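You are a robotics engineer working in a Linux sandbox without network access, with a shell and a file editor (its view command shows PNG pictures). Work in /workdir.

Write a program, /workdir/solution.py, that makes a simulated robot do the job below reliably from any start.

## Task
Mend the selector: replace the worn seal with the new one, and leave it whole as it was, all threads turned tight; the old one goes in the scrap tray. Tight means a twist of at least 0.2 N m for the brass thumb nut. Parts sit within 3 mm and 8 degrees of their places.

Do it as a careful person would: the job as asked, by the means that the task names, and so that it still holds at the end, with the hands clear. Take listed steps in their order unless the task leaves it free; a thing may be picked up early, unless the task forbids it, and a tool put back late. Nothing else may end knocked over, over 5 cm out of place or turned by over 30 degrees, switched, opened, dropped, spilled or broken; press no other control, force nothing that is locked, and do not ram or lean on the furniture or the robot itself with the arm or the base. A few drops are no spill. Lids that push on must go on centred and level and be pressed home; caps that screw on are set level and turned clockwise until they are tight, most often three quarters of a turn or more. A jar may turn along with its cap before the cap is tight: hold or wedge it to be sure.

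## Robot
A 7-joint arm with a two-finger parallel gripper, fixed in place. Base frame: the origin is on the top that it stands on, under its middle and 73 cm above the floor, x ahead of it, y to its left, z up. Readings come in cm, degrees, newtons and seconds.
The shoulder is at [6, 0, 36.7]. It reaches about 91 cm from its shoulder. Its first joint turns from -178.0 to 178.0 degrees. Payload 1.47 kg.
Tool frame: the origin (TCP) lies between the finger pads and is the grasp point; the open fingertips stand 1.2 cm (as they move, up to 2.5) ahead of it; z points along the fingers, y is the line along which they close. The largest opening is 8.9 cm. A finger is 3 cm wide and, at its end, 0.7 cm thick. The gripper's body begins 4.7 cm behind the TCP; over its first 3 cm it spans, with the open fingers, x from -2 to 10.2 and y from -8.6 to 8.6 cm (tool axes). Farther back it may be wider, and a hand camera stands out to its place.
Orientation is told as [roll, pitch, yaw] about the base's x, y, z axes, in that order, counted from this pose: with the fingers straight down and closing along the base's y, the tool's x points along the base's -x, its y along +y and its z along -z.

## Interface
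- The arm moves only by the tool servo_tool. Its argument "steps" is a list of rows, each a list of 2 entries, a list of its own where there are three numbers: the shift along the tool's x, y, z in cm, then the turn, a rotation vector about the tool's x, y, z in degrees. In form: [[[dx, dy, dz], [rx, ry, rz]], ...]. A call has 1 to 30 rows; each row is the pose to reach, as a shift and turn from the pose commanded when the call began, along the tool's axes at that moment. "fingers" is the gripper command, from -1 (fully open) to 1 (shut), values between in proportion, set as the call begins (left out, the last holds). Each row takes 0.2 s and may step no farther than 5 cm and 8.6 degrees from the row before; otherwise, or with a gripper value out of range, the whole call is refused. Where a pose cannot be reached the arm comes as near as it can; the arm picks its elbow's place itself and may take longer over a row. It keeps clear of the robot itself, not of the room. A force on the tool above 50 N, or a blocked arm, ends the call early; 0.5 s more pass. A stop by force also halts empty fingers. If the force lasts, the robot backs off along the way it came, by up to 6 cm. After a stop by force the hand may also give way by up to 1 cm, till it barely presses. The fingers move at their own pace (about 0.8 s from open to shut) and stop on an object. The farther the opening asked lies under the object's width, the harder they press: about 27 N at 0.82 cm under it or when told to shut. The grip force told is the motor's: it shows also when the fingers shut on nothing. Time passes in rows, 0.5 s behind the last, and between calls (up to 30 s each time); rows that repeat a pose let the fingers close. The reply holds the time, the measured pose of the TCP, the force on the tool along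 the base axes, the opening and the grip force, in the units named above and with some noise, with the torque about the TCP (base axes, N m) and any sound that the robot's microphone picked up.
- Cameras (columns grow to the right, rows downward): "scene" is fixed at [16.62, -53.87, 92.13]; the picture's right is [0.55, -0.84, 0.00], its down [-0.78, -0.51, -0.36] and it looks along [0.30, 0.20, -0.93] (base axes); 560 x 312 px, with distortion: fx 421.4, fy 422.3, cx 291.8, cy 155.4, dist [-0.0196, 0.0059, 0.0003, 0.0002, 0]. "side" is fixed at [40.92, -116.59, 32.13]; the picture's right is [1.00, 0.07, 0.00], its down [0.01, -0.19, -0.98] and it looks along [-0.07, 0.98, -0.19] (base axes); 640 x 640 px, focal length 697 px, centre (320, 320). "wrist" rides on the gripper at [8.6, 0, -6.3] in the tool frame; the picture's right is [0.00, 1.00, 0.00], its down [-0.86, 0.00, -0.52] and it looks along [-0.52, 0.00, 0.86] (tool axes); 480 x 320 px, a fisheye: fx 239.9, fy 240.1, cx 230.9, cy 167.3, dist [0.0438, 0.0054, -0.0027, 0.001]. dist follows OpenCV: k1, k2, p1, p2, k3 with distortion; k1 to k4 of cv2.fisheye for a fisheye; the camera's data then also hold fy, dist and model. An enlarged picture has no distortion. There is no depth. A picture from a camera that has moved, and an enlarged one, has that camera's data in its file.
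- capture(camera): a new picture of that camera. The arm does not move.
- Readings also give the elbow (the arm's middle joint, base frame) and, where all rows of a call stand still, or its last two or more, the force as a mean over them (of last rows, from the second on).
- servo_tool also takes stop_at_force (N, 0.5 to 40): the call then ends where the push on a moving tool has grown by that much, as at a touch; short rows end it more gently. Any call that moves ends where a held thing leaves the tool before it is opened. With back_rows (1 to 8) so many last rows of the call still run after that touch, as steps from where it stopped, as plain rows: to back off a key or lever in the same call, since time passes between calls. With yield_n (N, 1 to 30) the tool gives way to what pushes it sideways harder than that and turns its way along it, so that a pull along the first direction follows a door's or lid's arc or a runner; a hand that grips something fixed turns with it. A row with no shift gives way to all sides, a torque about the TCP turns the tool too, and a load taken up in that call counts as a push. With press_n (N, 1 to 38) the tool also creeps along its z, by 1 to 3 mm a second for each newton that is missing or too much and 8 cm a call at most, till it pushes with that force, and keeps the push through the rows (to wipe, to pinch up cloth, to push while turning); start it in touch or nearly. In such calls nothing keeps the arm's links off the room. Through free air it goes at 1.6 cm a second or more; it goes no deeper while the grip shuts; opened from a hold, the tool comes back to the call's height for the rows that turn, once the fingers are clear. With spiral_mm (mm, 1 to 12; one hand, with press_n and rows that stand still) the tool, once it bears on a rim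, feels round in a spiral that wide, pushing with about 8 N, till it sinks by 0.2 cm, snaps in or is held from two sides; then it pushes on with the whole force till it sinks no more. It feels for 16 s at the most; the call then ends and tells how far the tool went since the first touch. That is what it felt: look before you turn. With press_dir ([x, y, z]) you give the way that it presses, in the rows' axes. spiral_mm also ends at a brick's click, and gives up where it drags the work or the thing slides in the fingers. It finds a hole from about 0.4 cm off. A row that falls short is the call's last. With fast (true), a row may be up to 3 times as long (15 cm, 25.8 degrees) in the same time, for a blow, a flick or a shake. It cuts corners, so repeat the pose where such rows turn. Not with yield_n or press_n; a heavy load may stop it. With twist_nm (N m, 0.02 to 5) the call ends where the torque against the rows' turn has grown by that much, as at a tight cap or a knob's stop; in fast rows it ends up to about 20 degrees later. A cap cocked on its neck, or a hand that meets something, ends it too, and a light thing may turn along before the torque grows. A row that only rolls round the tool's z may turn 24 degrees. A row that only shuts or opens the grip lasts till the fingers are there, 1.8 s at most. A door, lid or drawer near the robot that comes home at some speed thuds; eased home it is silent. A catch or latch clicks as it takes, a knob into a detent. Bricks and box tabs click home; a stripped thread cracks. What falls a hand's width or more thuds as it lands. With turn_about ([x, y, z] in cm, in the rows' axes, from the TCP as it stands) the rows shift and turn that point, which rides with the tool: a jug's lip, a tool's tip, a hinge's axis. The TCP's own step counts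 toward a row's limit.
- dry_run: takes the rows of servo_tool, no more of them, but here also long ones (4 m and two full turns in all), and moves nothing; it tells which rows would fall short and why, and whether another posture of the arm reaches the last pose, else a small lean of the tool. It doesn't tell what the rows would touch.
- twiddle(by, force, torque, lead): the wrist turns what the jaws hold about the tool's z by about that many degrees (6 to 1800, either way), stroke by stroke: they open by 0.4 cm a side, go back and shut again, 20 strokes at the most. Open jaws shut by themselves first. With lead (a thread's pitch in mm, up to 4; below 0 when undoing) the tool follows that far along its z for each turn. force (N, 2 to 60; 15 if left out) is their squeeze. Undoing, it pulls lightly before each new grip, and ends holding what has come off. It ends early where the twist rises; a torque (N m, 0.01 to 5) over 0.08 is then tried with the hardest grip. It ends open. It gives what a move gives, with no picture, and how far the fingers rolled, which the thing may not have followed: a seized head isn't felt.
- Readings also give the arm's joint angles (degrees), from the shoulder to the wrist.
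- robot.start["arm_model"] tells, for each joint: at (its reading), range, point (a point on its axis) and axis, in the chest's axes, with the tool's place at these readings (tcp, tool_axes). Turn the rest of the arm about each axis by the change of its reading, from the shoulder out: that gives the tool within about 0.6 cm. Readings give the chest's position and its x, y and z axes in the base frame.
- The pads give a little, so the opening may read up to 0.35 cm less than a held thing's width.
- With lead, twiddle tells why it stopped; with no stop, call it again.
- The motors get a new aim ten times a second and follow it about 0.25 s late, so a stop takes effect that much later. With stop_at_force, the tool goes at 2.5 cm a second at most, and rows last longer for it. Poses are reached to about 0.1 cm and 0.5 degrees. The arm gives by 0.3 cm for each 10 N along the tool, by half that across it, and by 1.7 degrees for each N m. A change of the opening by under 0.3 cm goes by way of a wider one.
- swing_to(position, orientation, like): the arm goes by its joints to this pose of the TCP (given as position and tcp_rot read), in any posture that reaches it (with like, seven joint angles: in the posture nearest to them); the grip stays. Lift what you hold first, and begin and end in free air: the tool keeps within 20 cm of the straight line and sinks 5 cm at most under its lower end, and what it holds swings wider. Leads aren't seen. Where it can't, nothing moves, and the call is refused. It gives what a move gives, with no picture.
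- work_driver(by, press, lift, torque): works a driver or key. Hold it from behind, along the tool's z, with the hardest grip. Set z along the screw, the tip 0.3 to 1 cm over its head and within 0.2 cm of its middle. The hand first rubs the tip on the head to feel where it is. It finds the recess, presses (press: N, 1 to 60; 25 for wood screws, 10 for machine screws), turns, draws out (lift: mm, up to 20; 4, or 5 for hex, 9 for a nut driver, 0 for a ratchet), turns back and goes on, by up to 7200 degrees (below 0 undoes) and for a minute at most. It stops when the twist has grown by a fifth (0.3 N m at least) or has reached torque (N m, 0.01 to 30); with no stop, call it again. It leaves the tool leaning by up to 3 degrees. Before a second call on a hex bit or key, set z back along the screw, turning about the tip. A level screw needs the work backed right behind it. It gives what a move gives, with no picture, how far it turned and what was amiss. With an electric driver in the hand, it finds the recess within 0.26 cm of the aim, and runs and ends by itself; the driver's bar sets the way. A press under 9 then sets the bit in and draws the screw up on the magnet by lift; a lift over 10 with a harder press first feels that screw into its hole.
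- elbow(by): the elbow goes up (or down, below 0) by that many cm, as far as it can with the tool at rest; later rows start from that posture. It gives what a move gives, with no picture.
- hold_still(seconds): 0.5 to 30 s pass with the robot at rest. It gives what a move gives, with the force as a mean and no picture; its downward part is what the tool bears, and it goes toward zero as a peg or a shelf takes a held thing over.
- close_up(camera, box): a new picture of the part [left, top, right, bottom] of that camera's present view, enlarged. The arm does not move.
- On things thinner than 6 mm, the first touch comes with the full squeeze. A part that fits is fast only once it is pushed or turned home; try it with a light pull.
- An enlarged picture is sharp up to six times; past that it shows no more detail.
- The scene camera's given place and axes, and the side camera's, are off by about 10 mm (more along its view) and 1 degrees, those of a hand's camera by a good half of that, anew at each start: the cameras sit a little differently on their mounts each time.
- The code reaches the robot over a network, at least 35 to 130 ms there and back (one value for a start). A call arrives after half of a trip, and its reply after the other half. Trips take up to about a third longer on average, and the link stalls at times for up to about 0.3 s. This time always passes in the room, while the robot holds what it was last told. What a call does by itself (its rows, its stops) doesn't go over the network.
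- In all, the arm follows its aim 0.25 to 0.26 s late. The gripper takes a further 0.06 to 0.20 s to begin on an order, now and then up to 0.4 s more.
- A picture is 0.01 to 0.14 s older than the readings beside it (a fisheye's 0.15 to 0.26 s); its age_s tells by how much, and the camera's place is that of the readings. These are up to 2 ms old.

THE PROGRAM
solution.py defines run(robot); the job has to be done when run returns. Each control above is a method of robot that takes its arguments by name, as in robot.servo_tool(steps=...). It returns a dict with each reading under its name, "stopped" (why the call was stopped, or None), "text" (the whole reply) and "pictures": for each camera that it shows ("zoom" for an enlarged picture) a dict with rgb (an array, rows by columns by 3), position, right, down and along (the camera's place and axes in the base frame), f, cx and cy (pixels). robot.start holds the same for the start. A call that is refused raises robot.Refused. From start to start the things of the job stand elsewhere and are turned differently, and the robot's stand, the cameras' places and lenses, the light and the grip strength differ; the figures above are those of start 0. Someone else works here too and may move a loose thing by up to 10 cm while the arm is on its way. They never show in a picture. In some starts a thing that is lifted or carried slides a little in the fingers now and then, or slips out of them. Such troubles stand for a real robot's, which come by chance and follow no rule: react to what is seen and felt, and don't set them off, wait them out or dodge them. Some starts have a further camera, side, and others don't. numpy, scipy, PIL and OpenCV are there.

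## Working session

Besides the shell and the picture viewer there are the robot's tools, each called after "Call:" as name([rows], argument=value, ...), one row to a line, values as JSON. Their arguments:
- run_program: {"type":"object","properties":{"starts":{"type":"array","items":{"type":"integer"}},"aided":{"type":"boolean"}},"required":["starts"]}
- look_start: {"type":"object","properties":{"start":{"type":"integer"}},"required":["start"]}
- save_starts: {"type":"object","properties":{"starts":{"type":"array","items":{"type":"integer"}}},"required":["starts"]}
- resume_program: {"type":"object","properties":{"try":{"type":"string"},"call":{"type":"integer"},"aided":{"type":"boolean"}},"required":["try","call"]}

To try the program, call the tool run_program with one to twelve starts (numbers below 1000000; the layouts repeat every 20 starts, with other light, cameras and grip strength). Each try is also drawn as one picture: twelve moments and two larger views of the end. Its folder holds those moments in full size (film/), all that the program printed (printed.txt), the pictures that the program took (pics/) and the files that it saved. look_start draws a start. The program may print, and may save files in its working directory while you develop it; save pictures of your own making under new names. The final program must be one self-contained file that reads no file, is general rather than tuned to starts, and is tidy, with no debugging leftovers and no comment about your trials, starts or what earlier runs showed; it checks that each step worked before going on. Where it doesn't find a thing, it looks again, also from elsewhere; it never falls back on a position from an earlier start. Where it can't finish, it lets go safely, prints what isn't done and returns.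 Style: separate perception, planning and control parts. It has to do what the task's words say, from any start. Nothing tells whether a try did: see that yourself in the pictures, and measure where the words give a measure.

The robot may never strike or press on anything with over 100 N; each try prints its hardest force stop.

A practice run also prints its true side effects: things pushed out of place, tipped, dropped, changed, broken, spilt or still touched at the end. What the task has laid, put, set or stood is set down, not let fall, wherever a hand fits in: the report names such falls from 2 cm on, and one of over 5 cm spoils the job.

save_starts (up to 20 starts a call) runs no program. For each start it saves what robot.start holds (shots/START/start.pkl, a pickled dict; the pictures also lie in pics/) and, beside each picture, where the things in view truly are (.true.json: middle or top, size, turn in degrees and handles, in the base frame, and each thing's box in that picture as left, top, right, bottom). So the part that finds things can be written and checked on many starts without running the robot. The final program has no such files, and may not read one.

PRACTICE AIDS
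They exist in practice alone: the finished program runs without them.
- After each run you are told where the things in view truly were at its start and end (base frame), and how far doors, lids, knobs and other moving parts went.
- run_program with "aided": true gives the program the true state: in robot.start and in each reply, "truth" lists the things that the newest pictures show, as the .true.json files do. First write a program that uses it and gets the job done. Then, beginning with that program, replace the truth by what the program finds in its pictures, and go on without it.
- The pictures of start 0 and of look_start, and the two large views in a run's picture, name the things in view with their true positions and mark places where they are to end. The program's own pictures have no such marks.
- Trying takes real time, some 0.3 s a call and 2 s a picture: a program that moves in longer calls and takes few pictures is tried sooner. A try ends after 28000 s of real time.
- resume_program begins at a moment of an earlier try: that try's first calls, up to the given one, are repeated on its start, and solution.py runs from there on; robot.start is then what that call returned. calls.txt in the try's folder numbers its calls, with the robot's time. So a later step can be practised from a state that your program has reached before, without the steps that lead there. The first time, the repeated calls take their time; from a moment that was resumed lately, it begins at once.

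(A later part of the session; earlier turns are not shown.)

View /tmp/m.png

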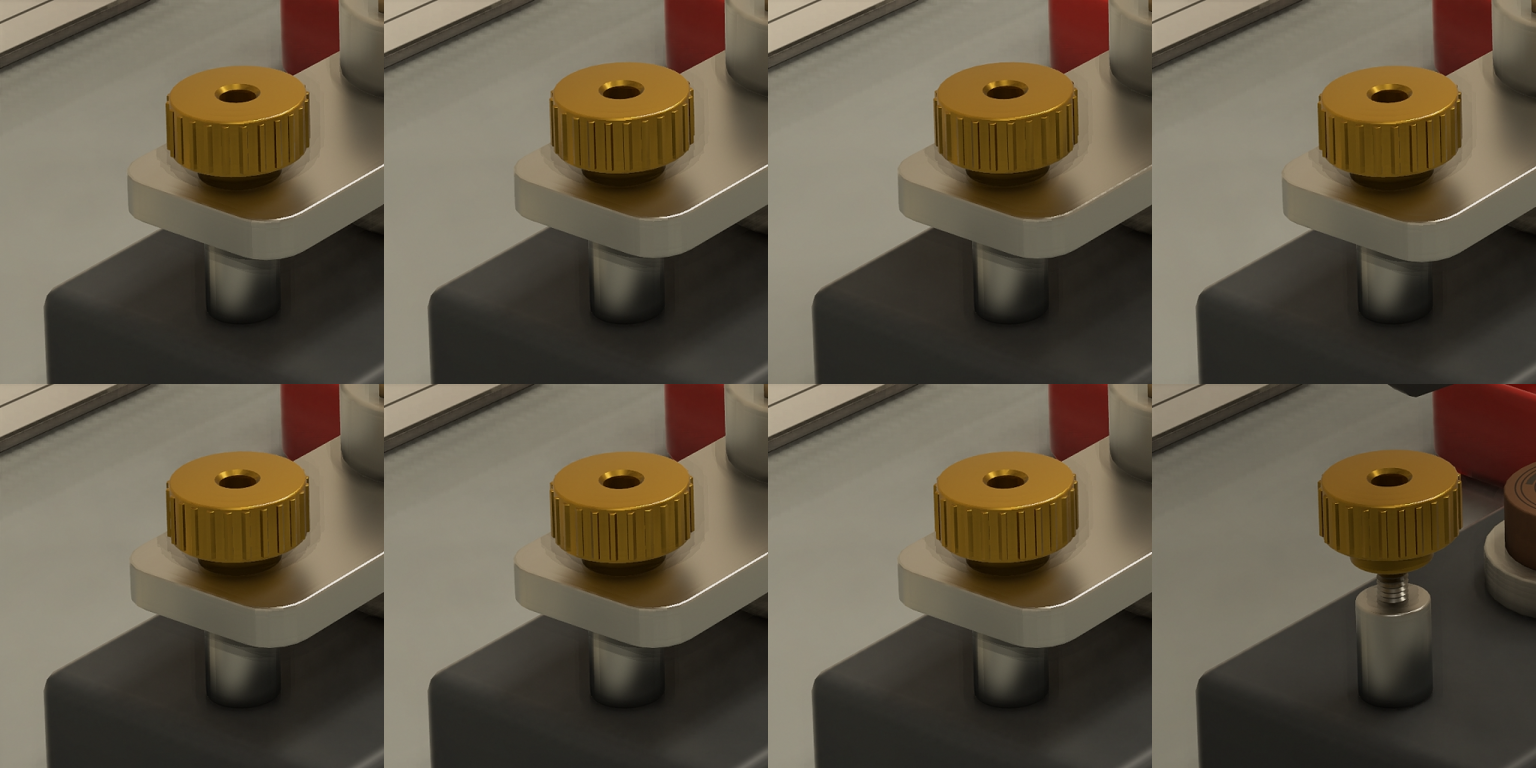

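```bash
cd /workdir && ls && cat mk.sh && cat src/a_head.py && cat src/g_control.py
```

```text
cal.pkl
dbg_a.py
dbg_base.py
dbg_gather.py
dbg_log.py
dbg_t.py
dev.py
e1.py
ed.py
lg.sh
lib0.py
ll.sh
mk.sh
mont.py
pics
runs
shots
solution.py
src
start0
strokes.py
t1.py
t2.py
t3.py
t_cal.py
t_coarse.py
t_col.py
t_loc.py
v
#!/bin/sh
cd /workdir && cat src/*.py "$@" > solution.py && python3 -c "import solution"
"""Replace the worn seal of the selector valve.

The program has four parts: perception (pictures to poses), planning (poses to
grasps, places and paths), control (moves of the arm) and the job, which runs
the steps and checks each one. Lengths are in cm, angles in degrees.
"""
from dataclasses import dataclass
from itertools import combinations, product

import cv2
import numpy as np
from scipy import ndimage
from scipy.optimize import least_squares
from scipy.spatial.transform import Rotation

# ============================================================================
# Sizes of the things. A part's frame is in the middle of its underside.
# ============================================================================

BODY_SIZE, FOOT_SIZE = (15.0, 6.4, 4.5), (20.4, 2.4, 0.6)
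STUD_X, STUD_TOP, POST_WIDTH = 5.8, 8.35, 1.4
ROTOR_WIDTH, ROTOR_TOP, KEY_TOP = 4.0, 5.3, 6.1
PLATE_SEAT, NUT_SEAT = 6.5, 7.3
THREAD_PITCH, THREAD_LENGTH = 0.1, 0.62
TIGHTENING_TORQUES = (0.27, 0.25, 0.23, 0.22)

NUT_RADIUS, NUT_HEIGHT = 1.26, 1.55
COLLAR_RADIUS, COLLAR_HEIGHT = 0.75, 0.5
SEAL_RADIUS, SEAL_HEIGHT = 1.6, 1.2
GROOVE_LENGTH, GROOVE_OFFSET = 1.12, 1.055
PLATE_SIZE = (14.4, 4.0, 0.8)
BOSS_RADIUS, BOSS_TOP, STATOR_HEIGHT, PORT_CIRCLE = 1.8, 2.4, 3.0, 1.1
TRAY_SIZE, TRAY_WALL, TRAY_FLOOR = (11.0, 9.0, 2.8), 0.5, 0.4

UP = np.array([0.0, 0.0, 1.0])


class Trouble(Exception):
    """A step did not work."""


class Blocked(Trouble):
    """The hand met something that was not known to be there."""


class BadGrip(Trouble):
    """The held part has to be set down and taken anew."""


class Lost(Trouble):
    """A thing is nowhere to be seen."""


# ============================================================================
# Geometry
# ============================================================================

def wrap(angle, period=360.0):
    return (angle + period / 2) % period - period / 2


def unit(vectors):
    vectors = np.asarray(vectors, float)
    return vectors / np.maximum(np.linalg.norm(vectors, axis=-1, keepdims=True), 1e-12)


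def heading(vector):
    return float(np.degrees(np.arctan2(vector[1], vector[0])))


def direction(angle):
    return np.array([np.cos(np.radians(angle)), np.sin(np.radians(angle)), 0.0])


def turn(vector):
    return Rotation.from_rotvec(np.array(vector, float), degrees=True).as_matrix()


def turn_vector(matrix):
    return Rotation.from_matrix(matrix).as_rotvec(degrees=True)


def turn_between(a, b):
    """The shortest rotation vector that takes unit vector a to b."""
    axis = np.cross(a, b)
    angle = np.degrees(np.arctan2(np.linalg.norm(axis), np.dot(a, b)))
    return angle * unit(axis if np.linalg.norm(axis) > 1e-9 else np.cross(a, [1.0, 0.0, 0.0]))


def flat_distance(a, b):
    return float(np.hypot(a[0] - b[0], a[1] - b[1]))


def ring(radius, heights, count=36):
    angles = np.arange(count) * 2 * np.pi / count
    return np.array([[radius * np.cos(a), radius * np.sin(a), z] for z in heights for a in angles])


def lattice(xs, ys, zs):
    return np.array([[x, y, z] for x in xs for y in ys for z in zs], float)


class Pose:
    """A place p and axes R (as columns)."""

    def __init__(self, p=(0, 0, 0), R=None):
        self.p = np.array(p, float)
        self.R = np.eye(3) if R is None else np.array(R, float)

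    @staticmethod
    def level(p, yaw=0.0):
        return Pose(p, turn(yaw * UP))

    def __matmul__(self, other):
        return Pose(self.apply(other.p), self.R @ other.R)

    def inverse(self):
        return Pose(-self.R.T @ self.p, self.R.T)

    def apply(self, points):
        return np.asarray(points, float) @ self.R.T + self.p

    def local(self, points):
        return (np.asarray(points, float) - self.p) @ self.R

    def shifted(self, by):
        return Pose(self.p + by, self.R)

    def at_height(self, z):
        return self.shifted((z - self.p[2]) * UP)

    def turned(self, vector, about):
        R = turn(vector)
        return Pose(about + R @ (self.p - about), R @ self.R)

    @property
    def axis(self):
        return self.R[:, 2]

    @property
    def yaw(self):
        return heading(self.R[:, 0])

    @property
    def tilt(self):
        return float(np.degrees(np.arccos(np.clip(self.R[2, 2], -1, 1))))


# ============================================================================
# Control
# ============================================================================

class Arm:
    """Moves the hand in the base frame and notices when a held part is gone."""

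    def __init__(self, robot, reach):
        self.robot, self.reach = robot, reach
        self.reply = robot.start
        self.aim, self.fixes = self.hand, 1
        self.grip = None
        self.at_rest = True

    @property
    def hand(self):
        rotation = Rotation.from_euler("xyz", self.reply["tcp_rot"], degrees=True)
        return Pose(self.reply["position"], rotation.as_matrix() @ hand_axes(0))

    @property
    def opening(self):
        return self.reply["finger_gap"]

    @property
    def squeezing(self):
        return self.reply["gripper_force"] > 5

    @property
    def force(self):
        return np.array(self.reply.get("mean force", self.reply["wrist_force"]), float)

    def _check_grip(self):
        if self.grip and self.opening < self.grip.part.waist[0] - 0.6:
            raise Trouble(f"the {self._part_with().name} slipped out of the fingers")

    def _part_with(self):
        grip, self.grip = self.grip, None
        grip.part.pose = self.hand @ grip.pose
        return grip.part

    def _servo(self, rows, **options):
        """Runs rows; tells whether all of them were reached."""
        self.reply = self.robot.servo_tool(steps=np.asarray(rows, float).tolist(), **options)
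        self.at_rest = False
        goal = self.aim @ Pose(rows[-1][0], turn(rows[-1][1]))
        whole = not self.reply["stopped"] and "out of reach" not in self.reply["text"]
        if whole and "press_n" not in options:
            self.aim = goal
        elif "stop_at_force" in options and "on the row's line" in self.reply["text"]:
            way = unit(goal.p - self.aim.p)
            self.aim = self.aim.shifted(way * np.dot(self.hand.p - self.aim.p, way))
        else:
            self.aim, self.fixes = self.hand, 1
        self._check_grip()
        return whole

    def follow(self, poses, **options):
        """Goes through poses that are a row apart; tells whether it got to the last."""
        poses = list(poses)
        while poses:
            rows = []
            while poses and len(rows) < 30 and (not rows or np.linalg.norm(rows[-1][1]) < 165):
                step = self.aim.inverse() @ poses.pop(0)
                rows.append([step.p, turn_vector(step.R)])
            if not self._servo(rows, **options):
                return False
        return True

    def _line(self, start, goal, step, eased=False):
        way, angle = self.reach.between(start, goal, self.reply["joint angles"][6] if start is self.aim else 0)
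        rows = max(np.linalg.norm(goal.p - start.p) / step, angle / 8)
        speeds = np.ones(int(rows) + 1)
        if eased and rows > 0.3:
            speeds = np.convolve(speeds, np.ones(3))
        return [way(t) for t in np.cumsum(speeds) / speeds.sum()]

    def move(self, *waypoints):
        """Goes through free air, gently if it carries something."""
        legs = zip([self.aim, *waypoints], waypoints)
        step = 1.6 if self.grip else 3.0
        if not self.follow(pose for start, goal in legs for pose in self._line(start, goal, step, eased=True)):
            raise Trouble(f"a move fell short ({self.reply['stopped'] or 'out of reach'})")

    def settle(self, seconds=1.0):
        """Comes to rest in free air."""
        self.reply = self.robot.hold_still(seconds=seconds)
        self.at_rest = True
        # Rows count from the commanded pose, which is not told: it is taken as the mean of the readings.
        error = self.aim.inverse() @ self.hand
        self.fixes = min(self.fixes + 1, 8)
        self.aim = self.aim @ Pose(error.p / self.fixes, turn(turn_vector(error.R) / self.fixes))
        self._check_grip()

    def feel(self, goal, force=3.0, step=0.15):
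        """Goes straight toward goal till it meets this force; tells whether it did."""
        return not self.follow(self._line(self.aim, goal, step), stop_at_force=force)

    def wait(self, rows=3, **options):
        return self._servo(np.zeros((rows, 2, 3)), **options)

    def open(self, opening=FULL_OPENING):
        if self.grip:
            self._part_with()
        if abs(self.opening - opening) > 0.3:
            self.wait(1, fingers=float(np.clip(1 - 2 * opening / FULL_OPENING, -1, 1)))

    def shut_on(self, part):
        """Shuts the fingers; tells whether they stopped at the part's width."""
        self.wait(1, fingers=1.0)
        return -0.45 < self.opening - part.waist[0] < 0.25

    def screw(self, angle, pitch=THREAD_PITCH, step=23.0, **options):
        """Rolls clockwise by angle along a thread; tells whether it got all the way."""
        count = int(abs(angle) / step) + 1
        rows = [[[0, 0, pitch * a / 360], [0, 0, a]] for a in np.linspace(0, angle, count + 1)[1:]]
        return self._servo(rows, **options)

    def tug(self):
        """Pulls lightly upward and goes back; tells whether what the fingers hold is fast."""
        home, fast = self.aim, False
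        for lift in (0.2, 0.4):
            if not fast:
                self.follow([home.shifted(lift * UP)] * 4)
                fast = self.force[2] < -2.8
        self.follow([home])
        return fast

    def twist(self, torque):
        """Turns the thing between the fingers clockwise; tells whether the torque was reached."""
        self.reply = self.robot.twiddle(by=170, force=60, torque=torque, lead=10 * THREAD_PITCH)
        self.aim, self.fixes, self.at_rest = self.hand, 1, False
        return "rose to the torque" in (self.reply["stopped"] or "")


class Eyes:
    """Takes pictures; the wrist camera's come with corrected pose and colours."""

    def __init__(self, robot, arm):
        self.robot, self.arm = robot, arm
        self.finder = View(robot.start["pictures"]["wrist"])
        self.mount, self.tint = arm.hand.inverse() @ self.finder.camera, 1.0

    def corrected(self, picture, hand=None):
        return WristView(picture, hand or self.arm.hand, self.mount, self.tint)

    def fixed(self):
        """Pictures of the cameras that stand in the room."""
        for camera in self.robot.start["pictures"]:
            if camera != "wrist":
                yield View(self.robot.capture(camera=camera)["pictures"][camera])

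    def wide(self):
        if not self.arm.at_rest:
            self.arm.settle()
        return self.corrected(self.robot.capture(camera="wrist")["pictures"]["wrist"])

    def close(self, point, radius):
        """An enlarged wrist picture of what lies within radius of a point."""
        if not self.arm.at_rest:
            self.arm.settle()
        finder = self.finder
        finder.camera = self.arm.hand @ self.mount
        half = np.clip(radius * finder.scale_at(point), 40, 155)
        middle = np.clip(finder.project(point), half, finder.size - half)
        box = [int(edge) for edge in (*(middle - half), *(middle + half))]
        return self.corrected(self.robot.close_up(camera="wrist", box=box)["pictures"]["zoom"])
```

```bash
cd /workdir && cat src/h_job.py
```

```text
# ============================================================================
# The job
# ============================================================================

class Scout:
    """Takes the camera to where it can see, and keeps the poses of the things up to date."""
    OVERVIEW_HEIGHT = 32.0
    CALIBRATION_POSES = ((100, 0, 15), (50, 7, 13), (0, 2, 20), (-20, -1, 13), (-60, 7, 13), (-120, 0, 15),
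                         (-90, 4, 18), (20, 5, 15), (75, 3, 17))    # spin, way back from the ports, height

    def __init__(self, arm, eyes, reach):
        self.arm, self.eyes, self.reach = arm, eyes, reach
        self.world = self.planner = None

    def travel(self, goal):
        self.arm.move(*self.planner.route(self.arm.aim, goal, self.arm.opening, self.arm.grip))

    def overviews(self, point):
        """Wide pictures all round from high over a point."""
        arm = self.arm
        arm.move(arm.aim.at_height(max(arm.aim.p[2], self.OVERVIEW_HEIGHT)))
        for spin in np.copysign(120, self.reach.spin(arm.aim)) * np.array([1, 0, -1]):
            arm.move(self.reach.hand(point, spin).at_height(self.OVERVIEW_HEIGHT))
            yield self.eyes.wide()

    def _valve_hints(self):
        for view in self.eyes.fixed():
            yield from sight_valves(view)
        side = np.copysign(1, self.arm.aim.p[1])
        for bearing in side * np.array([80, 40, 0, -40, -80]):
            for view in list(self.overviews(50 * direction(bearing))):
                yield from sight_valves(view)

    def _calibrate(self, stator, valve):
        """Measures the wrist camera's mount and the seated stator; tells whether that worked."""
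        guess, sightings = valve.at_height(PLATE_SEAT), []
        for spin, back, height in self.CALIBRATION_POSES:
            self.arm.move(self.reach.hand(valve.p + height * UP, spin) @ Pose([-back, 0, 0]))
            seen = stator.sight(self.eyes.close(guess.apply(STATOR_HEIGHT * UP), 4.5), guess.apply(UP))
            sightings += [seen] if seen else []
            if len(sightings) >= 6:
                mount, pose = calibrate(sightings, self.eyes.mount, guess)
                if sum(misfit([seen], pose) < 0.04 for seen in sightings) >= 5:
                    self.eyes.mount, stator.pose = mount, pose
                    return True
        return False

    def survey(self, stator, tray, others):
        """Finds the valve, calibrates the camera on it and maps the table."""
        self.arm.open()
        for hint in self._valve_hints():
            if not self.reach.allows(self.reach.hand(hint.p + 20 * UP)):
                continue
            views = list(self.overviews(hint.p - 2 * unit(hint.p)))
            valves = [valve for view in views for valve in sight_valves(view) if flat_distance(valve.p, hint.p) < 12]
            if not valves:
                continue
            valve = Pose.level(np.median([valve.p for valve in valves], axis=0), valves[0].yaw)
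            self.eyes.tint = self.eyes.tint * table_tint(views, valve)
            if self._calibrate(stator, valve):
                break
        else:
            raise Trouble("the valve was not found")
        views = [self.eyes.corrected(view.picture, view.hand) for view in views]
        trays = (tray.locate_in(view, place) for view in views for place in tray.glimpses(view, 0))
        tray.pose = next(filter(None, trays), None)
        self.world = World(stator.pose.at_height(0), [stator, tray, *others])
        self.world.map_table(views)
        self.planner = Planner(self.reach, self.world)

    def _places(self, part, view):
        """Places on the table or the valve where a wide picture may show the part, nearest first."""
        world, places = self.world, []
        for z in (0.0, BODY_SIZE[2], NUT_SEAT):
            places += [place for place in part.glimpses(view, z)
                       if world.room(place) > -0.6 * part.size[1] and abs(world.ground(place, part) - z) < 1.6]
        last = world.valve.p if part.pose is None else part.pose.p
        places = [place for place in places if not self._taken(part, place)]
        return sorted(places, key=lambda place: flat_distance(place, last) + 4 * max(place[2] - last[2], 0))

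    def _taken(self, part, place):
        return any(type(other) is type(part) and other is not part and flat_distance(other.middle, place) < 1.5
                   for other in self.world.things)

    def _examine(self, part, point, spin):
        """Looks closely at a point from two sides; tells whether the part was measured there."""
        try:
            lookouts = self.planner.lookouts(point, spin, FULL_OPENING, part)
        except Trouble:
            return False
        sightings = []
        for hand in lookouts:
            self.travel(hand)
            self.arm.open()
            seen = part.sight(self.eyes.close(point, max(4.5, 0.42 * part.size[0])), point)
            if seen is None:
                return False
            sightings.append(seen)
            point = seen.view.on_level(seen.pixels.mean(axis=0), point[2])
        pose = part.locate(sightings, lambda place: self.world.ground(place, part))
        if pose is None or self._taken(part, pose.apply(part.size[2] / 2 * UP)):
            return False
        part.pose = pose
        return True

    def _wide_views(self):
        """Ever wider looks: from here, from over the valve, from the room, from round the valve."""
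        yield self.eyes.wide()
        for offset in ((0, 0, 0), None, (-18, -8, 0), (-18, 14, 0), (0, -14, 0)):
            point = self.world.valve.apply(offset or (-18, -8, 0))
            if self.reach.allows(self.reach.hand(point).at_height(self.OVERVIEW_HEIGHT)):
                self.travel(self.reach.hand(point).at_height(self.OVERVIEW_HEIGHT))
                yield from list(self.overviews(point) if offset else self.eyes.fixed())

    def find(self, part):
        """Measures the part where it was last seen, or else searches for it."""
        spin = float(np.clip(self.reach.spin(self.arm.aim), -45, 30))
        if part.pose is not None and self._examine(part, part.middle, spin):
            return
        visited = []
        for view in self._wide_views():
            for place in self._places(part, view)[:4]:
                visits = sum(flat_distance(place, earlier) < 2.5 for earlier in visited)
                visited.append(place)
                if visits < 3 and self._examine(part, place, (-75, 45, -15)[visits]):
                    return
        raise Lost(f"the {part.name} was not found")

    def find_tray(self, tray):
        for view in self._wide_views():
            for place in self._places(tray, view)[:2]:
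                self.travel(self.planner.lookouts(place + 5 * UP, 0, self.arm.opening, tray)[0])
                pose = tray.locate_in(self.eyes.close(place, 10), place)
                if pose is not None:
                    tray.pose = pose
                    self.world.map_table([self.eyes.wide()])
                    return
        raise Lost(f"the {tray.name} was not found")

    def glance_round(self, busy):
        """Takes rough note of where the other things on the table lie now."""
        self.travel(self.reach.hand(self.world.valve.p).at_height(20))
        views = list(self.overviews(self.world.valve.apply([-2, 0, 0])))
        for thing in self.world.things:
            if thing is not busy and thing.pose is not None and thing.pose.p[2] < 0.25:
                places = [place for view in views for place in self._places(thing, view) if place[2] < 3]
                shift = min((place - thing.middle for place in places), key=np.linalg.norm, default=0 * UP)
                if 1.0 < np.linalg.norm(shift) < 12:
                    thing.pose = thing.pose.shifted(shift)

    def confirm(self, part):
        """Looks at the part from where the hand is; tells whether it still lies as it was seen."""
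        seen = part.sight(self.eyes.close(part.middle, 3.0), part.middle)
        if seen is None:
            return False
        across_sight = np.linalg.svd([part.middle - seen.view.camera.p])[2][1:]
        pose = fit([seen], part.pose, across_sight, UP)
        if np.linalg.norm(pose.p - part.pose.p) > 0.35 or misfit([seen], pose) > 1.5 * part.tolerance:
            return False
        part.pose = pose
        return True

    def check_grip(self):
        """Looks at the held part and takes note if it has slid; tells whether it was seen."""
        self.arm.settle()
        grip, hand = self.arm.grip, self.arm.hand
        part = grip.part
        part.pose = hand @ (grip.shown or grip.pose)
        seen = part.sight(self.eyes.close(part.middle, 3.0), part.middle)
        if seen is None:
            return False
        freedoms = [(UP, ()), (FREE, hand.R[:, 1])]      # an outline hardly shows depth: first try a sag
        if isinstance(seen, Marks):
            freedoms = [(FREE, [hand.R[:, 1], part.pose.axis])]
        poses = (fit([seen], part.pose, *freedom) for freedom in freedoms)
        pose = next((pose for pose in poses if misfit([seen], pose) < part.tolerance), None)
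        if pose is None:
            return False
        shown = hand.inverse() @ pose
        if grip.shown is None:
            grip.shown = shown
        elif np.mean(np.abs(seen.errors(part.pose) - seen.errors(pose))) > seen.NOISE:
            grip.pose, grip.shown = shown @ grip.shown.inverse() @ grip.pose, shown
        return True


class Handler:
    """Picks parts up, sets them down and turns the nuts."""
    STROKE = 290.0
    HOVER = 1.2

    def __init__(self, arm, scout):
        self.arm, self.scout = arm, scout
        self.reach, self.planner = scout.reach, scout.planner

    def rise(self, by):
        self.arm.move(self.arm.aim.shifted(by * UP))

    def _descend(self, hand):
        """Lowers the open fingers to a grasp, by feel for the last stretch."""
        self.arm.move(hand.shifted(1.7 * UP))
        if self.arm.feel(hand, force=4.0, step=0.25):
            if self.arm.hand.p[2] > hand.p[2] + 0.3:
                raise Blocked("the fingers met something")
            self.rise(0.15)

    def _take_hold(self, part):
        """Notes how the part sits between the shut fingers, which centre it."""
        self.scout.confirm(part)
        pose = self.arm.hand.inverse() @ part.pose
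        self.arm.grip = Grip(part, pose.shifted([0, -pose.apply(part.size[2] / 2 * UP)[1], 0]))
        self.scout.check_grip()

    def pick(self, part):
        arm = self.arm
        if arm.grip:
            return
        hand, middle = self.planner.grasp(part, arm.aim), part.middle
        arm.open(part.waist[0] + JAW_PLAY)
        self.scout.travel(hand.shifted(3.5 * UP))
        if not self.scout.confirm(part):
            raise Trouble(f"the {part.name} is not where it was seen")
        self._descend(hand.shifted(part.middle - middle))
        if not arm.shut_on(part):
            raise Trouble(f"the fingers missed the {part.name}")
        self._take_hold(part)
        if arm.feel(arm.aim.shifted(2.4 * UP), force=15.0, step=0.3):
            arm.open(part.waist[0] + JAW_PLAY)
            raise Trouble(f"the {part.name} does not come up")

    def _bring(self, hand_for, hover):
        """Carries the held part over its goal; hand_for() is the hand there, for the grip as it is."""
        self.scout.travel(hand_for().shifted(hover * UP))
        for _ in range(3):
            before = self.arm.grip.pose
            self.scout.check_grip()
            if self.arm.grip.pose is before:
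                break
            self.scout.travel(hand_for().shifted(hover * UP))
        return self.arm.aim.shifted(-hover * UP)

    def _touch_down(self, hand, force=3.0):
        """Lowers the held part till it touches; tells how far over the goal that was."""
        if not self.arm.feel(hand.shifted(-0.9 * UP), force):
            raise Trouble(f"nothing was felt under the {self.arm.grip.part.name}")
        return self.arm.hand.p[2] - hand.p[2]

    def let_go(self):
        self.arm.open(self.arm.grip.part.waist[0] + JAW_PLAY)
        self.rise(3.5)

    def park(self):
        arm = self.arm
        hand = self._bring(lambda: self.planner.parking(arm.grip, arm.aim), self.HOVER)
        if self._touch_down(hand) > 0.65:
            raise Blocked(f"something lies where the {arm.grip.part.name} was to go")
        self.let_go()

    def lay_in(self, tray):
        arm, scout = self.arm, self.scout
        for _ in range(3):
            hand = self._bring(lambda: self.planner.scrapping(arm.grip, tray, arm.aim), 7.0)
            pose = tray.locate_in(scout.eyes.wide(), tray.middle)
            if pose is not None and flat_distance(pose.p, tray.pose.p) < 0.6:
                break
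            scout.find_tray(tray)
        else:
            raise Trouble("the tray does not stay where it was seen")
        arm.move(hand.shifted(3.2 * UP))
        if self._touch_down(hand.shifted(-0.2 * UP)) > 0.9:
            raise Trouble("the hand met the tray's rim")
        self.let_go()

    def _press_home(self, hand, play):
        """Lowers the held part into its seat, feeling round for it if it lands on a rim."""
        if self._touch_down(hand, force=7.0) > play:
            self.arm.wait(press_n=6, spiral_mm=3)
            if self.arm.hand.p[2] > hand.p[2] + play:
                raise BadGrip(f"the {self.arm.grip.part.name} did not go into its seat")

    def seat(self, seats, hover):
        """Puts the held part into one of these equivalent poses."""
        def hand_for():
            hand = self.planner.seating(self.arm.grip, seats, self.arm.aim)
            if hand is None or self.arm.grip.slant > 6 or self.arm.grip.overlap < 0.3:
                raise BadGrip(f"the {self.arm.grip.part.name} is not held straight")
            return hand

        self._press_home(self._bring(hand_for, hover), 0.3)
        self.let_go()

    def _over_nut(self, nut, stud, spin):
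        """Brings the open fingers round a nut that is on its stud."""
        hand = self.reach.hand(stud, spin).at_height(nut.pose.p[2] + 0.3 + fingertip(2 * NUT_RADIUS))
        self.arm.open(2 * NUT_RADIUS + JAW_PLAY)
        self.scout.travel(hand.shifted(3.5 * UP))
        self.arm.settle()
        self._descend(hand)

    def _regrip(self, nut, stud, roll):
        """Opens, rolls back for the next stroke and shuts again."""
        arm = self.arm
        arm.open(2 * NUT_RADIUS + 1.0)
        arm.screw(roll, pitch=0)
        arm.settle(0.5)
        arm.move(self.reach.hand(stud, self.reach.spin(arm.aim)).at_height(arm.aim.p[2]))
        self._grip_nut(nut)

    def _grip_nut(self, nut):
        if not self.arm.shut_on(nut):
            raise Trouble(f"the fingers missed the {nut.name}")

    def unscrew(self, nut, stud):
        arm = self.arm
        self._over_nut(nut, stud, -self.STROKE / 2)
        self._grip_nut(nut)
        height = arm.aim.p[2]
        for _ in range(12):
            if not arm.screw(-self.STROKE):
                raise Trouble(f"the {nut.name} does not turn")
            if not arm.tug():
                break
            self._regrip(nut, stud, self.STROKE)
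        else:
            raise Trouble(f"the {nut.name} does not come off")
        nut.pose = Pose(stud).at_height(nut.pose.p[2] + arm.aim.p[2] - height)
        self._take_hold(nut)
        if arm.feel(arm.aim.shifted(1.2 * UP), force=5.0):
            arm.open(2 * NUT_RADIUS + 1.0)
            raise Trouble(f"the {nut.name} still hangs on its thread")

    def start_nut(self, nut, stud):
        """Sets the held nut on its stud and turns it with a light push till the thread has taken."""
        arm = self.arm

        def hand_for():
            grip = arm.grip
            if grip.slant > 4 or abs(grip.pose.p[0]) > 0.3 or grip.overlap < 0.4:
                raise BadGrip(f"the {nut.name} is not held straight")
            hand = self.reach.hand(stud, self.STROKE / 2).at_height(NUT_SEAT + THREAD_LENGTH)
            return hand @ Pose(-grip.pose.p)

        self._press_home(self._bring(hand_for, 1.6), 0.28)
        for _ in range(2):
            pivot = arm.hand.local(stud + STUD_TOP * UP)
            arm.screw(self.STROKE / 2, pitch=0, step=8, press_n=3, turn_about=pivot.tolist())
        for _ in range(2):
            if arm.tug():
                return
            self._regrip(nut, stud, -self.STROKE)
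            arm.screw(self.STROKE, pitch=0, step=10, press_n=3)
        if not arm.tug():
            raise Trouble(f"the thread of the {nut.name} did not take")

    def run_down(self, nut, stud):
        """Turns the started nut clockwise till it meets resistance."""
        arm = self.arm
        for _ in range(12):
            self._regrip(nut, stud, -self.STROKE)
            if not arm.screw(self.STROKE, twist_nm=0.1):
                break
        arm.open(2 * NUT_RADIUS + JAW_PLAY)
        self.rise(3.5)

    def tighten(self, nut, stud):
        """Tells whether the nut was twisted hard enough; a weak grip may slip at the higher torque."""
        self._over_nut(nut, stud, 60)
        tight = any(self.arm.twist(torque) for torque in TIGHTENING_TORQUES)
        self.rise(3.5)
        return tight


class Job:
    """The steps of the repair in their order; each is repeated till it is seen to be done."""
    TRIES = 10

    def __init__(self, robot):
        reach = Reach(robot.start)
        self.refused = robot.Refused
        self.arm = Arm(robot, reach)
        self.scout = Scout(self.arm, Eyes(robot, self.arm), reach)
        self.world = self.handler = None
        self.nuts = [Nut("near nut"), Nut("far nut")]
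        self.stator, self.tray = Stator("stator head"), Tray("scrap tray")
        self.worn, self.new = WornSeal("worn seal"), NewSeal("new seal")

    def steps(self):
        return [("find the valve, the new seal and the tray", self.look_round),
                ("take the near nut off", lambda: self.take_off_nut(0)),
                ("take the far nut off", lambda: self.take_off_nut(1)),
                ("lift the stator head off", self.take_off_stator),
                ("put the worn seal in the scrap tray", self.scrap_worn_seal),
                ("fit the new seal", self.fit_new_seal),
                ("put the stator head back", self.fit_stator),
                ("screw the near nut on", lambda: self.fit_nut(0)),
                ("screw the far nut on", lambda: self.fit_nut(1)),
                ("tighten the near nut", lambda: self.tighten_nut(0)),
                ("tighten the far nut", lambda: self.tighten_nut(1)),
                ("see that the worn seal is still in the tray", self.check_tray)]

    def look_round(self):
        self.scout.survey(self.stator, self.tray, [*self.nuts, self.worn, self.new])
        self.world, self.handler = self.scout.world, Handler(self.arm, self.scout)
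        self.worn.pose = self.world.valve.at_height(ROTOR_TOP)
        for nut, stud in zip(self.nuts, self.world.studs):
            nut.pose = Pose(stud).at_height(NUT_SEAT)
        self.scout.find(self.new)
        self.scout.find_tray(self.tray)

    def achieve(self, part, done, act):
        """Acts on a part till it is seen to lie as wanted."""
        trouble = Trouble(f"the {part.name} does not stay in its place")
        for _ in range(self.TRIES):
            try:
                self.recover(trouble, part)
                trouble = Trouble(f"the {part.name} does not stay in its place")
                if not self.arm.grip:
                    self.scout.find(part)
                    if done():
                        return
                act()
            except Lost:
                raise
            except (Trouble, self.refused) as error:
                print(f"{error}; trying again")
                trouble = error
                self.back_off()
        raise trouble

    def back_off(self):
        if not self.arm.grip:
            self.arm.open(max(self.arm.opening + JAW_PLAY, 4.0) if self.arm.squeezing else self.arm.opening)
        self.arm.feel(self.arm.aim.shifted(3.5 * UP), force=20.0, step=0.5)

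    def recover(self, trouble, part):
        if isinstance(trouble, Blocked):
            self.scout.glance_round(part)
        if isinstance(trouble, BadGrip) and self.arm.grip:
            self.handler.park()

    @staticmethod
    def stands_aside(part):
        return part.pose.p[2] < 0.25 and part.pose.tilt < 5

    @staticmethod
    def on_stud(nut, stud):
        return flat_distance(nut.pose.p, stud) < 0.3 and NUT_SEAT - 0.3 < nut.pose.p[2] < STUD_TOP

    def seated(self, part, height):
        error = self.world.valve.at_height(height).inverse() @ part.pose
        return np.linalg.norm(error.p) < 0.22 and error.tilt < 3 and abs(wrap(error.yaw, 180)) < 6

    def take_nut(self, nut, stud):
        if not self.arm.grip and self.on_stud(nut, stud):
            self.handler.unscrew(nut, stud)
        self.handler.pick(nut)

    def take_off_nut(self, index):
        nut, stud = self.nuts[index], self.world.studs[index]

        def act():
            self.take_nut(nut, stud)
            self.handler.park()

        self.achieve(nut, lambda: self.stands_aside(nut), act)

    def take_off_stator(self):
        def act():
            self.handler.pick(self.stator)
            self.handler.park()

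        self.achieve(self.stator, lambda: self.stands_aside(self.stator), act)

    def scrap_worn_seal(self):
        def act():
            self.handler.pick(self.worn)
            self.handler.lay_in(self.tray)

        self.achieve(self.worn, lambda: self.tray.holds(self.worn), act)

    def check_tray(self):
        self.scout.find_tray(self.tray)
        self.scrap_worn_seal()

    def fit_new_seal(self):
        seat = self.world.valve.at_height(ROTOR_TOP)

        def act():
            self.handler.pick(self.new)
            self.handler.seat([seat, seat @ Pose.level(0 * UP, 180)], KEY_TOP - ROTOR_TOP + 1.0)

        self.achieve(self.new, lambda: self.seated(self.new, ROTOR_TOP), act)

    def fit_stator(self):
        def act():
            self.handler.pick(self.stator)
            self.handler.seat([self.world.valve.at_height(PLATE_SEAT)], STUD_TOP - PLATE_SEAT + 1.0)

        self.achieve(self.stator, lambda: self.seated(self.stator, PLATE_SEAT), act)

    def fit_nut(self, index):
        nut, stud = self.nuts[index], self.world.studs[index]

        def act():
            self.take_nut(nut, stud)
            self.handler.start_nut(nut, stud)
            self.handler.run_down(nut, stud)

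        self.achieve(nut, lambda: self.on_stud(nut, stud) and nut.pose.p[2] < NUT_SEAT + 0.2, act)

    def tighten_nut(self, index):
        if not self.handler.tighten(self.nuts[index], self.world.studs[index]):
            raise Trouble(f"the {self.nuts[index].name} did not come tight")

    def withdraw(self):
        """Sets down what is still held and takes the hand clear."""
        try:
            if self.arm.grip:
                self.handler.park()
        except Trouble:
            if self.arm.grip:
                self.arm.feel(self.arm.aim.at_height(2.0))
        self.arm.open(self.arm.opening + JAW_PLAY)
        self.arm.feel(self.arm.aim.at_height(max(self.arm.aim.p[2], 20.0)), force=10.0, step=0.5)


def run(robot):
    job = Job(robot)
    steps = job.steps()
    try:
        while steps:
            steps[0][1]()
            steps.pop(0)
    except (Trouble, robot.Refused) as trouble:
        print(f"Stopped: {trouble}. Not done: {'; '.join(name for name, _ in steps)}.")
    job.withdraw()
```

```bash
cd /workdir && cat src/b_view.py src/c_fit.py
```

```text
# ============================================================================
# Perception
# ============================================================================

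class View:
    """One picture with its camera; tint is the colour that grey shows in."""

    def __init__(self, picture, tint=1.0):
        self.picture = picture
        rgb = np.ascontiguousarray(np.asarray(picture["rgb"]) / tint, np.float32)
        axes = np.column_stack([picture[name] for name in ("right", "down", "along")])
        self.camera = Pose(picture["position"], Rotation.from_matrix(axes).as_matrix())
        self.focal = np.array([picture["f"], picture.get("fy", picture["f"])], float)
        self.centre = np.array([picture["cx"], picture["cy"]], float)
        self.size = np.array(rgb.shape[1::-1])
        self.fisheye = picture.get("model") == "fisheye"
        self.dist = np.array(picture.get("dist", np.zeros(5)), float)
        self.smooth = cv2.GaussianBlur(rgb, (0, 0), 0.8)
        hue, self.saturation, self.value = cv2.split(cv2.cvtColor(self.smooth, cv2.COLOR_RGB2HSV))
        self.hue = wrap(hue)
        self.grey = self.smooth.mean(axis=2)

    def _bend(self, angle):
        """Distance from the picture's centre, in focal lengths, of a ray at this angle."""
        k = self.dist
        if self.fisheye:
            return angle * np.polyval([k[3], k[2], k[1], k[0], 1], angle ** 2)
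        r = np.tan(np.minimum(angle, 1.4))
        return r * np.polyval([k[1], k[0], 1], np.minimum(r, 1.2) ** 2)

    def project(self, points):
        local = self.camera.local(points)
        angle = np.arctan2(np.hypot(local[..., 0], local[..., 1]), local[..., 2])
        return unit(local[..., :2]) * self._bend(angle)[..., None] * self.focal + self.centre

    def rays(self, pixels):
        flat = (np.asarray(pixels, float) - self.centre) / self.focal
        angles = np.linspace(0, 1.4, 1400)
        angle = np.interp(np.linalg.norm(flat, axis=-1, keepdims=True), self._bend(angles), angles)
        return np.concatenate([unit(flat) * np.sin(angle), np.cos(angle)], axis=-1) @ self.camera.R.T

    def on_level(self, pixels, z):
        """Where the pixels' rays meet the level plane at height z."""
        rays = self.rays(pixels)
        return self.camera.p + rays * (z - self.camera.p[2]) / np.minimum(rays[..., 2:], -1e-3)

    def scale_at(self, point):
        """Pixels per cm at a point."""
        local = self.camera.local(point)
        return self.focal[0] / max(np.linalg.norm(local) if self.fisheye else local[2], 1.0)

    def inside(self, pixels, margin=0):
        return np.all((pixels >= margin) & (pixels <= self.size - 1 - margin), axis=-1)

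    def sample(self, image, points, outside=np.nan):
        """The image's values where the points show."""
        pixels = np.rint(self.project(points)).astype(int)
        seen = self.inside(pixels)
        pixels = np.clip(pixels, 0, self.size - 1)
        values = image[pixels[..., 1], pixels[..., 0]].astype(float)
        values[~seen] = outside
        return values


class WristView(View):
    """A wrist picture. Its camera's given pose is rough, so the hand's pose and the mount are used."""

    def __init__(self, picture, hand, mount, tint):
        super().__init__(picture, tint)
        self.hand, self.camera = hand, hand @ mount


def brass_masks(view):
    """Pixels that are surely brass and those that may be: its flanks show pale, and steel mirrors it."""
    hued = (view.hue > 27) & (view.hue < 75) & (view.value > 18)
    sure = np.interp(view.value, [160, 230], [0.68, 0.25])
    return hued & (view.saturation > sure), hued & (view.saturation > 0.22)


def brown_masks(view):
    hued = (view.hue > 10) & (view.hue < 31) & (view.value > 18)
    return hued & (view.saturation > 0.42), hued & (view.saturation > 0.2)


def cream_masks(view):
    tinged = (view.hue > 15) & (view.hue < 70) & (view.saturation > 0.085) & (view.saturation < 0.36)
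    return 2 * [(tinged & (view.value > 60)) | (np.max(view.picture["rgb"], axis=2) > 246)]


def red_masks(view):
    return 2 * [(np.abs(view.hue) < 11) & (view.saturation > 0.45) & (view.value > 35)]


def patches(mask, least=4):
    """The pixels (column, row) of each connected patch of a mask."""
    labels, _ = ndimage.label(mask)
    for number, box in enumerate(ndimage.find_objects(labels), 1):
        rows, columns = np.nonzero(labels[box] == number)
        if len(rows) >= least:
            yield np.column_stack([columns + box[1].start, rows + box[0].start])


def spots(view, mask, z, smallest, largest):
    """Places, taken to be at height z, of the patches whose diameter is in the given range."""
    found = []
    for pixels in patches(ndimage.binary_fill_holes(mask)):
        place = view.on_level(pixels.mean(axis=0), z)
        if smallest < 2 * np.sqrt(len(pixels) / np.pi) / view.scale_at(place) < largest:
            found.append(place)
    return found


def sight_valves(view):
    """Rough poses of what looks like two brass nuts over a dark body, the likeliest first."""
    brassy = (view.hue > 24) & (view.hue < 62) & (view.saturation > 0.52) & (view.value > 40)
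    nuts = spots(view, brassy, NUT_SEAT + 1.2, 1.2, 3.8)
    body = lattice(np.linspace(-6.5, 6.5, 9), (-2.8, 2.8), (1.5, 4.0))
    around = lattice(np.linspace(-12, 12, 9), (-9, 9), (0,))
    rated = []
    for a, b in combinations(nuts, 2):
        error = abs(flat_distance(a, b) - 2 * STUD_X)
        if error > 1.5:
            continue
        middle = (a + b) / 2 * [1, 1, 0]
        pose = Pose.level(middle, heading((b - a) * np.sign(np.dot(b - a, middle) + 1e-9)))
        shade = np.percentile(view.sample(view.grey, pose.apply(body), 255), 30)
        shade /= np.median(view.sample(view.grey, pose.apply(around), 128)) + 1
        if shade < 0.75:
            rated.append((error + shade, pose))
    return [pose for _, pose in sorted(rated, key=lambda entry: entry[0])]


def surroundings(valve):
    """Points round the valve, most of which are bare table."""
    return valve.apply(np.vstack([ring(radius, [0]) for radius in (11, 14, 17)]))


def table_tint(views, valve):
    colours = [view.sample((view.smooth + 1) / (view.grey[..., None] + 1), surroundings(valve))
               for view in views]
    return np.nanmedian(np.vstack(colours), axis=0)


def table_mask(view, valve):
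    """The even, colourless surface that spreads from round the valve."""
    slope = np.hypot(*np.gradient(np.log(view.grey + 8)))
    labels, _ = ndimage.label(ndimage.binary_opening((view.saturation < 0.045) & (slope < 0.03)))
    seeds = surroundings(valve)
    light = view.sample(view.grey, seeds, 0)
    counts = np.bincount(view.sample(labels, seeds[light >= 0.7 * np.median(light)], 0).astype(int))
    return np.isin(labels, np.flatnonzero(counts[1:] >= 5) + 1)


def disc(diameter):
    size = 2 * int(diameter / 2) + 1
    return cv2.getStructuringElement(cv2.MORPH_ELLIPSE, (size, size))


def counterclockwise(pixels):
    spokes = pixels - pixels.mean(axis=0)
    return pixels[np.argsort(-np.arctan2(spokes[:, 1], spokes[:, 0]))]


def outline(view, mask, point, diameter, count=100):
    """Rim pixels of the patch of about this diameter that shows nearest to a point, or None."""
    scale, middle = view.scale_at(point), view.project(point)
    mask = cv2.morphologyEx(mask.astype(np.uint8), cv2.MORPH_CLOSE, disc(0.12 * scale))
    mask = ndimage.binary_fill_holes(mask).astype(np.uint8)
    mask = cv2.morphologyEx(mask, cv2.MORPH_OPEN, disc(0.25 * scale))
    rims = [rim[:, 0] for rim in cv2.findContours(mask, cv2.RETR_EXTERNAL, cv2.CHAIN_APPROX_NONE)[0]
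            if 0.15 < cv2.contourArea(rim) / (diameter * scale) ** 2 < 3.0]
    if not rims:
        return None
    rim = min(rims, key=lambda rim: np.linalg.norm(rim.mean(axis=0) - middle))
    spokes = rim - cv2.convexHull(rim)[:, 0].mean(axis=0)
    sectors = np.floor(np.arctan2(spokes[:, 1], spokes[:, 0]) * count / (2 * np.pi))
    order = np.argsort(-np.linalg.norm(spokes, axis=1))
    rim = rim[order[np.unique(sectors[order], return_index=True)[1]]]
    rim = rim[view.inside(rim, 2)]
    return rim.astype(float) if len(rim) > count / 2 else None


def groove_ends(view, point):
    """Pixels of the four ends of the two grooves in a seal's face, or None."""
    scale = view.scale_at(point)
    dark = view.grey < 0.67 * cv2.morphologyEx(view.grey, cv2.MORPH_CLOSE, disc(0.3 * scale))
    streaks = []
    for pixels in patches(dark, least=0.04 * scale ** 2):
        spread, axes = np.linalg.eigh(np.cov(pixels.T))
        half = np.sqrt(3 * spread[1]) * axes[:, 1]
        if 0.2 < np.linalg.norm(half) / scale < 0.85:
            streaks.append((pixels, pixels.mean(axis=0), half))
    rated = []
    for (first, a, half_a), (second, b, half_b) in combinations(streaks, 2):
        along = (half_a + np.copysign(1, half_a @ half_b) * half_b) / GROOVE_LENGTH
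        axes = np.array([along, (a - b) / (2 * GROOVE_OFFSET)])
        if 0.3 < abs(np.linalg.det(axes)) / scale ** 2 < 1.6:
            flat = (np.vstack([first, second]) - (a + b) / 2) @ np.linalg.inv(axes)
            on_circle = np.mean(np.abs(np.linalg.norm(flat, axis=1) - PORT_CIRCLE) < 0.085)
            rated.append((on_circle, np.array([a + half_a, a - half_a, b + half_b, b - half_b])))
    on_circle, ends = max(rated, key=lambda entry: entry[0], default=(0, None))
    return counterclockwise(ends) if on_circle > 0.9 else None


def dots_on_tan(view, scale):
    """Pixels of the small dark dots on a tan ground, and their strengths, the strongest first."""
    radius = max(round(0.17 * scale), 2)
    hoop = cv2.circle(np.zeros((2 * radius + 1,) * 2, np.uint8), (radius, radius), radius, 1)
    warmth = 2 * view.smooth[..., 0] - view.smooth[..., 2]
    depth = 0.85 * cv2.erode(warmth, hoop) - warmth
    tan = (view.hue > 15) & (view.hue < 62) & (view.saturation > 0.12) & (view.saturation < 0.7)
    tan = cv2.filter2D(tan.astype(np.float32), -1, hoop / hoop.sum())
    dots = []
    for pixels in patches(depth > 0.5, least=2):
        columns, rows = pixels.T
        if tan[rows, columns].max() > 0.5:
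            weights = depth[rows, columns]
            dots.append((weights.sum(), *np.average(pixels, axis=0, weights=weights)))
    dots = np.array(sorted(dots, reverse=True)[:16]).reshape(-1, 3)
    return dots[:, 1:], dots[:, 0]


def port_bores(view, point):
    """Pixels of the stator's six port bores, or None."""
    scale = view.scale_at(point)
    dots, strengths = dots_on_tan(view, scale)
    hexagons = []
    for three in map(list, combinations(range(len(dots)), 3)):
        middle = dots[three].mean(axis=0)
        spokes = dots[three] - middle
        if 0.7 < np.linalg.norm(spokes, axis=1).max() / (PORT_CIRCLE * scale) < 1.5:
            gaps = np.linalg.norm((middle - spokes)[:, None] - dots, axis=2)
            six = list({*three, *gaps.argmin(axis=1)})
            if len(six) == 6 and gaps.min(axis=1).max() < 0.22 * scale:
                hexagons.append(six)
    if not hexagons:
        return None
    return counterclockwise(dots[max(hexagons, key=lambda six: strengths[six].sum())])


@dataclass
class Marks:
    """Pixels that show a ring of known points of a part, from any one of them on."""
    view: View
    pixels: np.ndarray
    points: np.ndarray
    NOISE = 0.015

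    @property
    def landmark(self):
        return self.points.mean(axis=0)

    def errors(self, pose):
        shown = self.view.project(pose.apply(self.points))
        gaps = (np.roll(self.pixels, k, axis=0) - shown for k in range(len(shown)))
        return min(gaps, key=np.linalg.norm).ravel() / self.view.scale_at(pose.p)


@dataclass
class Silhouette:
    """Pixels at the outline of a part that is made of convex solids, given by their corners."""
    view: View
    pixels: np.ndarray
    inner: np.ndarray       # whether a pixel may lie within the true outline, or else beyond it
    solids: list
    NOISE = 0.04
    COMPASS = ring(1.0, [0], 72)[:, :2].T

    @property
    def landmark(self):
        return self.solids[0].mean(axis=0)

    def errors(self, pose):
        reach = self.pixels @ self.COMPASS
        bounds = [(self.view.project(pose.apply(solid)) @ self.COMPASS).max(axis=0) for solid in self.solids]
        beyond = np.min([(reach - bound).max(axis=1) for bound in bounds], axis=0) / self.view.scale_at(pose.p)
        return np.where(self.inner == (beyond > 0), beyond, 0.02 * np.tanh(beyond / 0.05))


def triangulate(sightings):
    """The point nearest to the rays through the sightings' middles."""
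    rays = [sighting.view.rays(sighting.pixels.mean(axis=0)) for sighting in sightings]
    across = [np.eye(3) - np.outer(ray, ray) for ray in rays]
    origins = [matrix @ sighting.view.camera.p for matrix, sighting in zip(across, sightings)]
    return np.linalg.lstsq(np.vstack(across), np.concatenate(origins), rcond=None)[0]


def misfit(sightings, pose):
    """The typical error (cm) of a pose in the sighting that agrees least with it."""
    return max(np.percentile(np.abs(sighting.errors(pose)), 80) for sighting in sightings)


def fit(sightings, guess, shifts, turns=()):
    """Shifts and turns a pose along the given directions till it agrees best with the sightings."""
    shifts, turns = np.reshape(shifts, (-1, 3)), np.reshape(turns, (-1, 3))
    pivot = guess.apply(sightings[0].landmark)

    def pose(x):
        turned = guess.turned(np.degrees(x[len(shifts):] - 1) @ turns, pivot)
        return turned.shifted((x[:len(shifts)] - 1) @ shifts)

    def errors(x):
        trial = pose(x)
        return np.concatenate([sighting.errors(trial) for sighting in sightings])

    x = np.ones(len(shifts) + len(turns))
    for scale in (0.15, 0.02):
        x = least_squares(errors, x, loss="cauchy", f_scale=scale, diff_step=1e-3,
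                          xtol=2e-4, ftol=1e-4, max_nfev=25).x
    return pose(x)


def best_fit(sightings, guesses, shifts, turns=(), tries=2):
    def roughly(pose):
        return sum(np.abs(sighting.errors(pose)).mean() for sighting in sightings)

    fits = [fit(sightings, guess, shifts, turns) for guess in sorted(guesses, key=roughly)[:tries]]
    return min(fits, key=lambda pose: misfit(sightings, pose))


def calibrate(sightings, mount, stator):
    """Corrects the wrist camera's mount and the seated stator's pose by sightings of that stator."""
    def poses(x):
        return mount @ Pose(x[:3], turn(x[3:6])), Pose.level(stator.p + [x[6], x[7], 0], stator.yaw + x[8])

    def errors(x):
        camera, pose = poses(x)
        for sighting in sightings:
            sighting.view.camera = sighting.view.hand @ camera
        return np.concatenate([sighting.errors(pose) for sighting in sightings] + [0.005 * x[:6]])

    x = np.zeros(9)
    for scale in (0.3, 0.02):
        x = least_squares(errors, x, loss="cauchy", f_scale=scale).x
    return poses(x)
```

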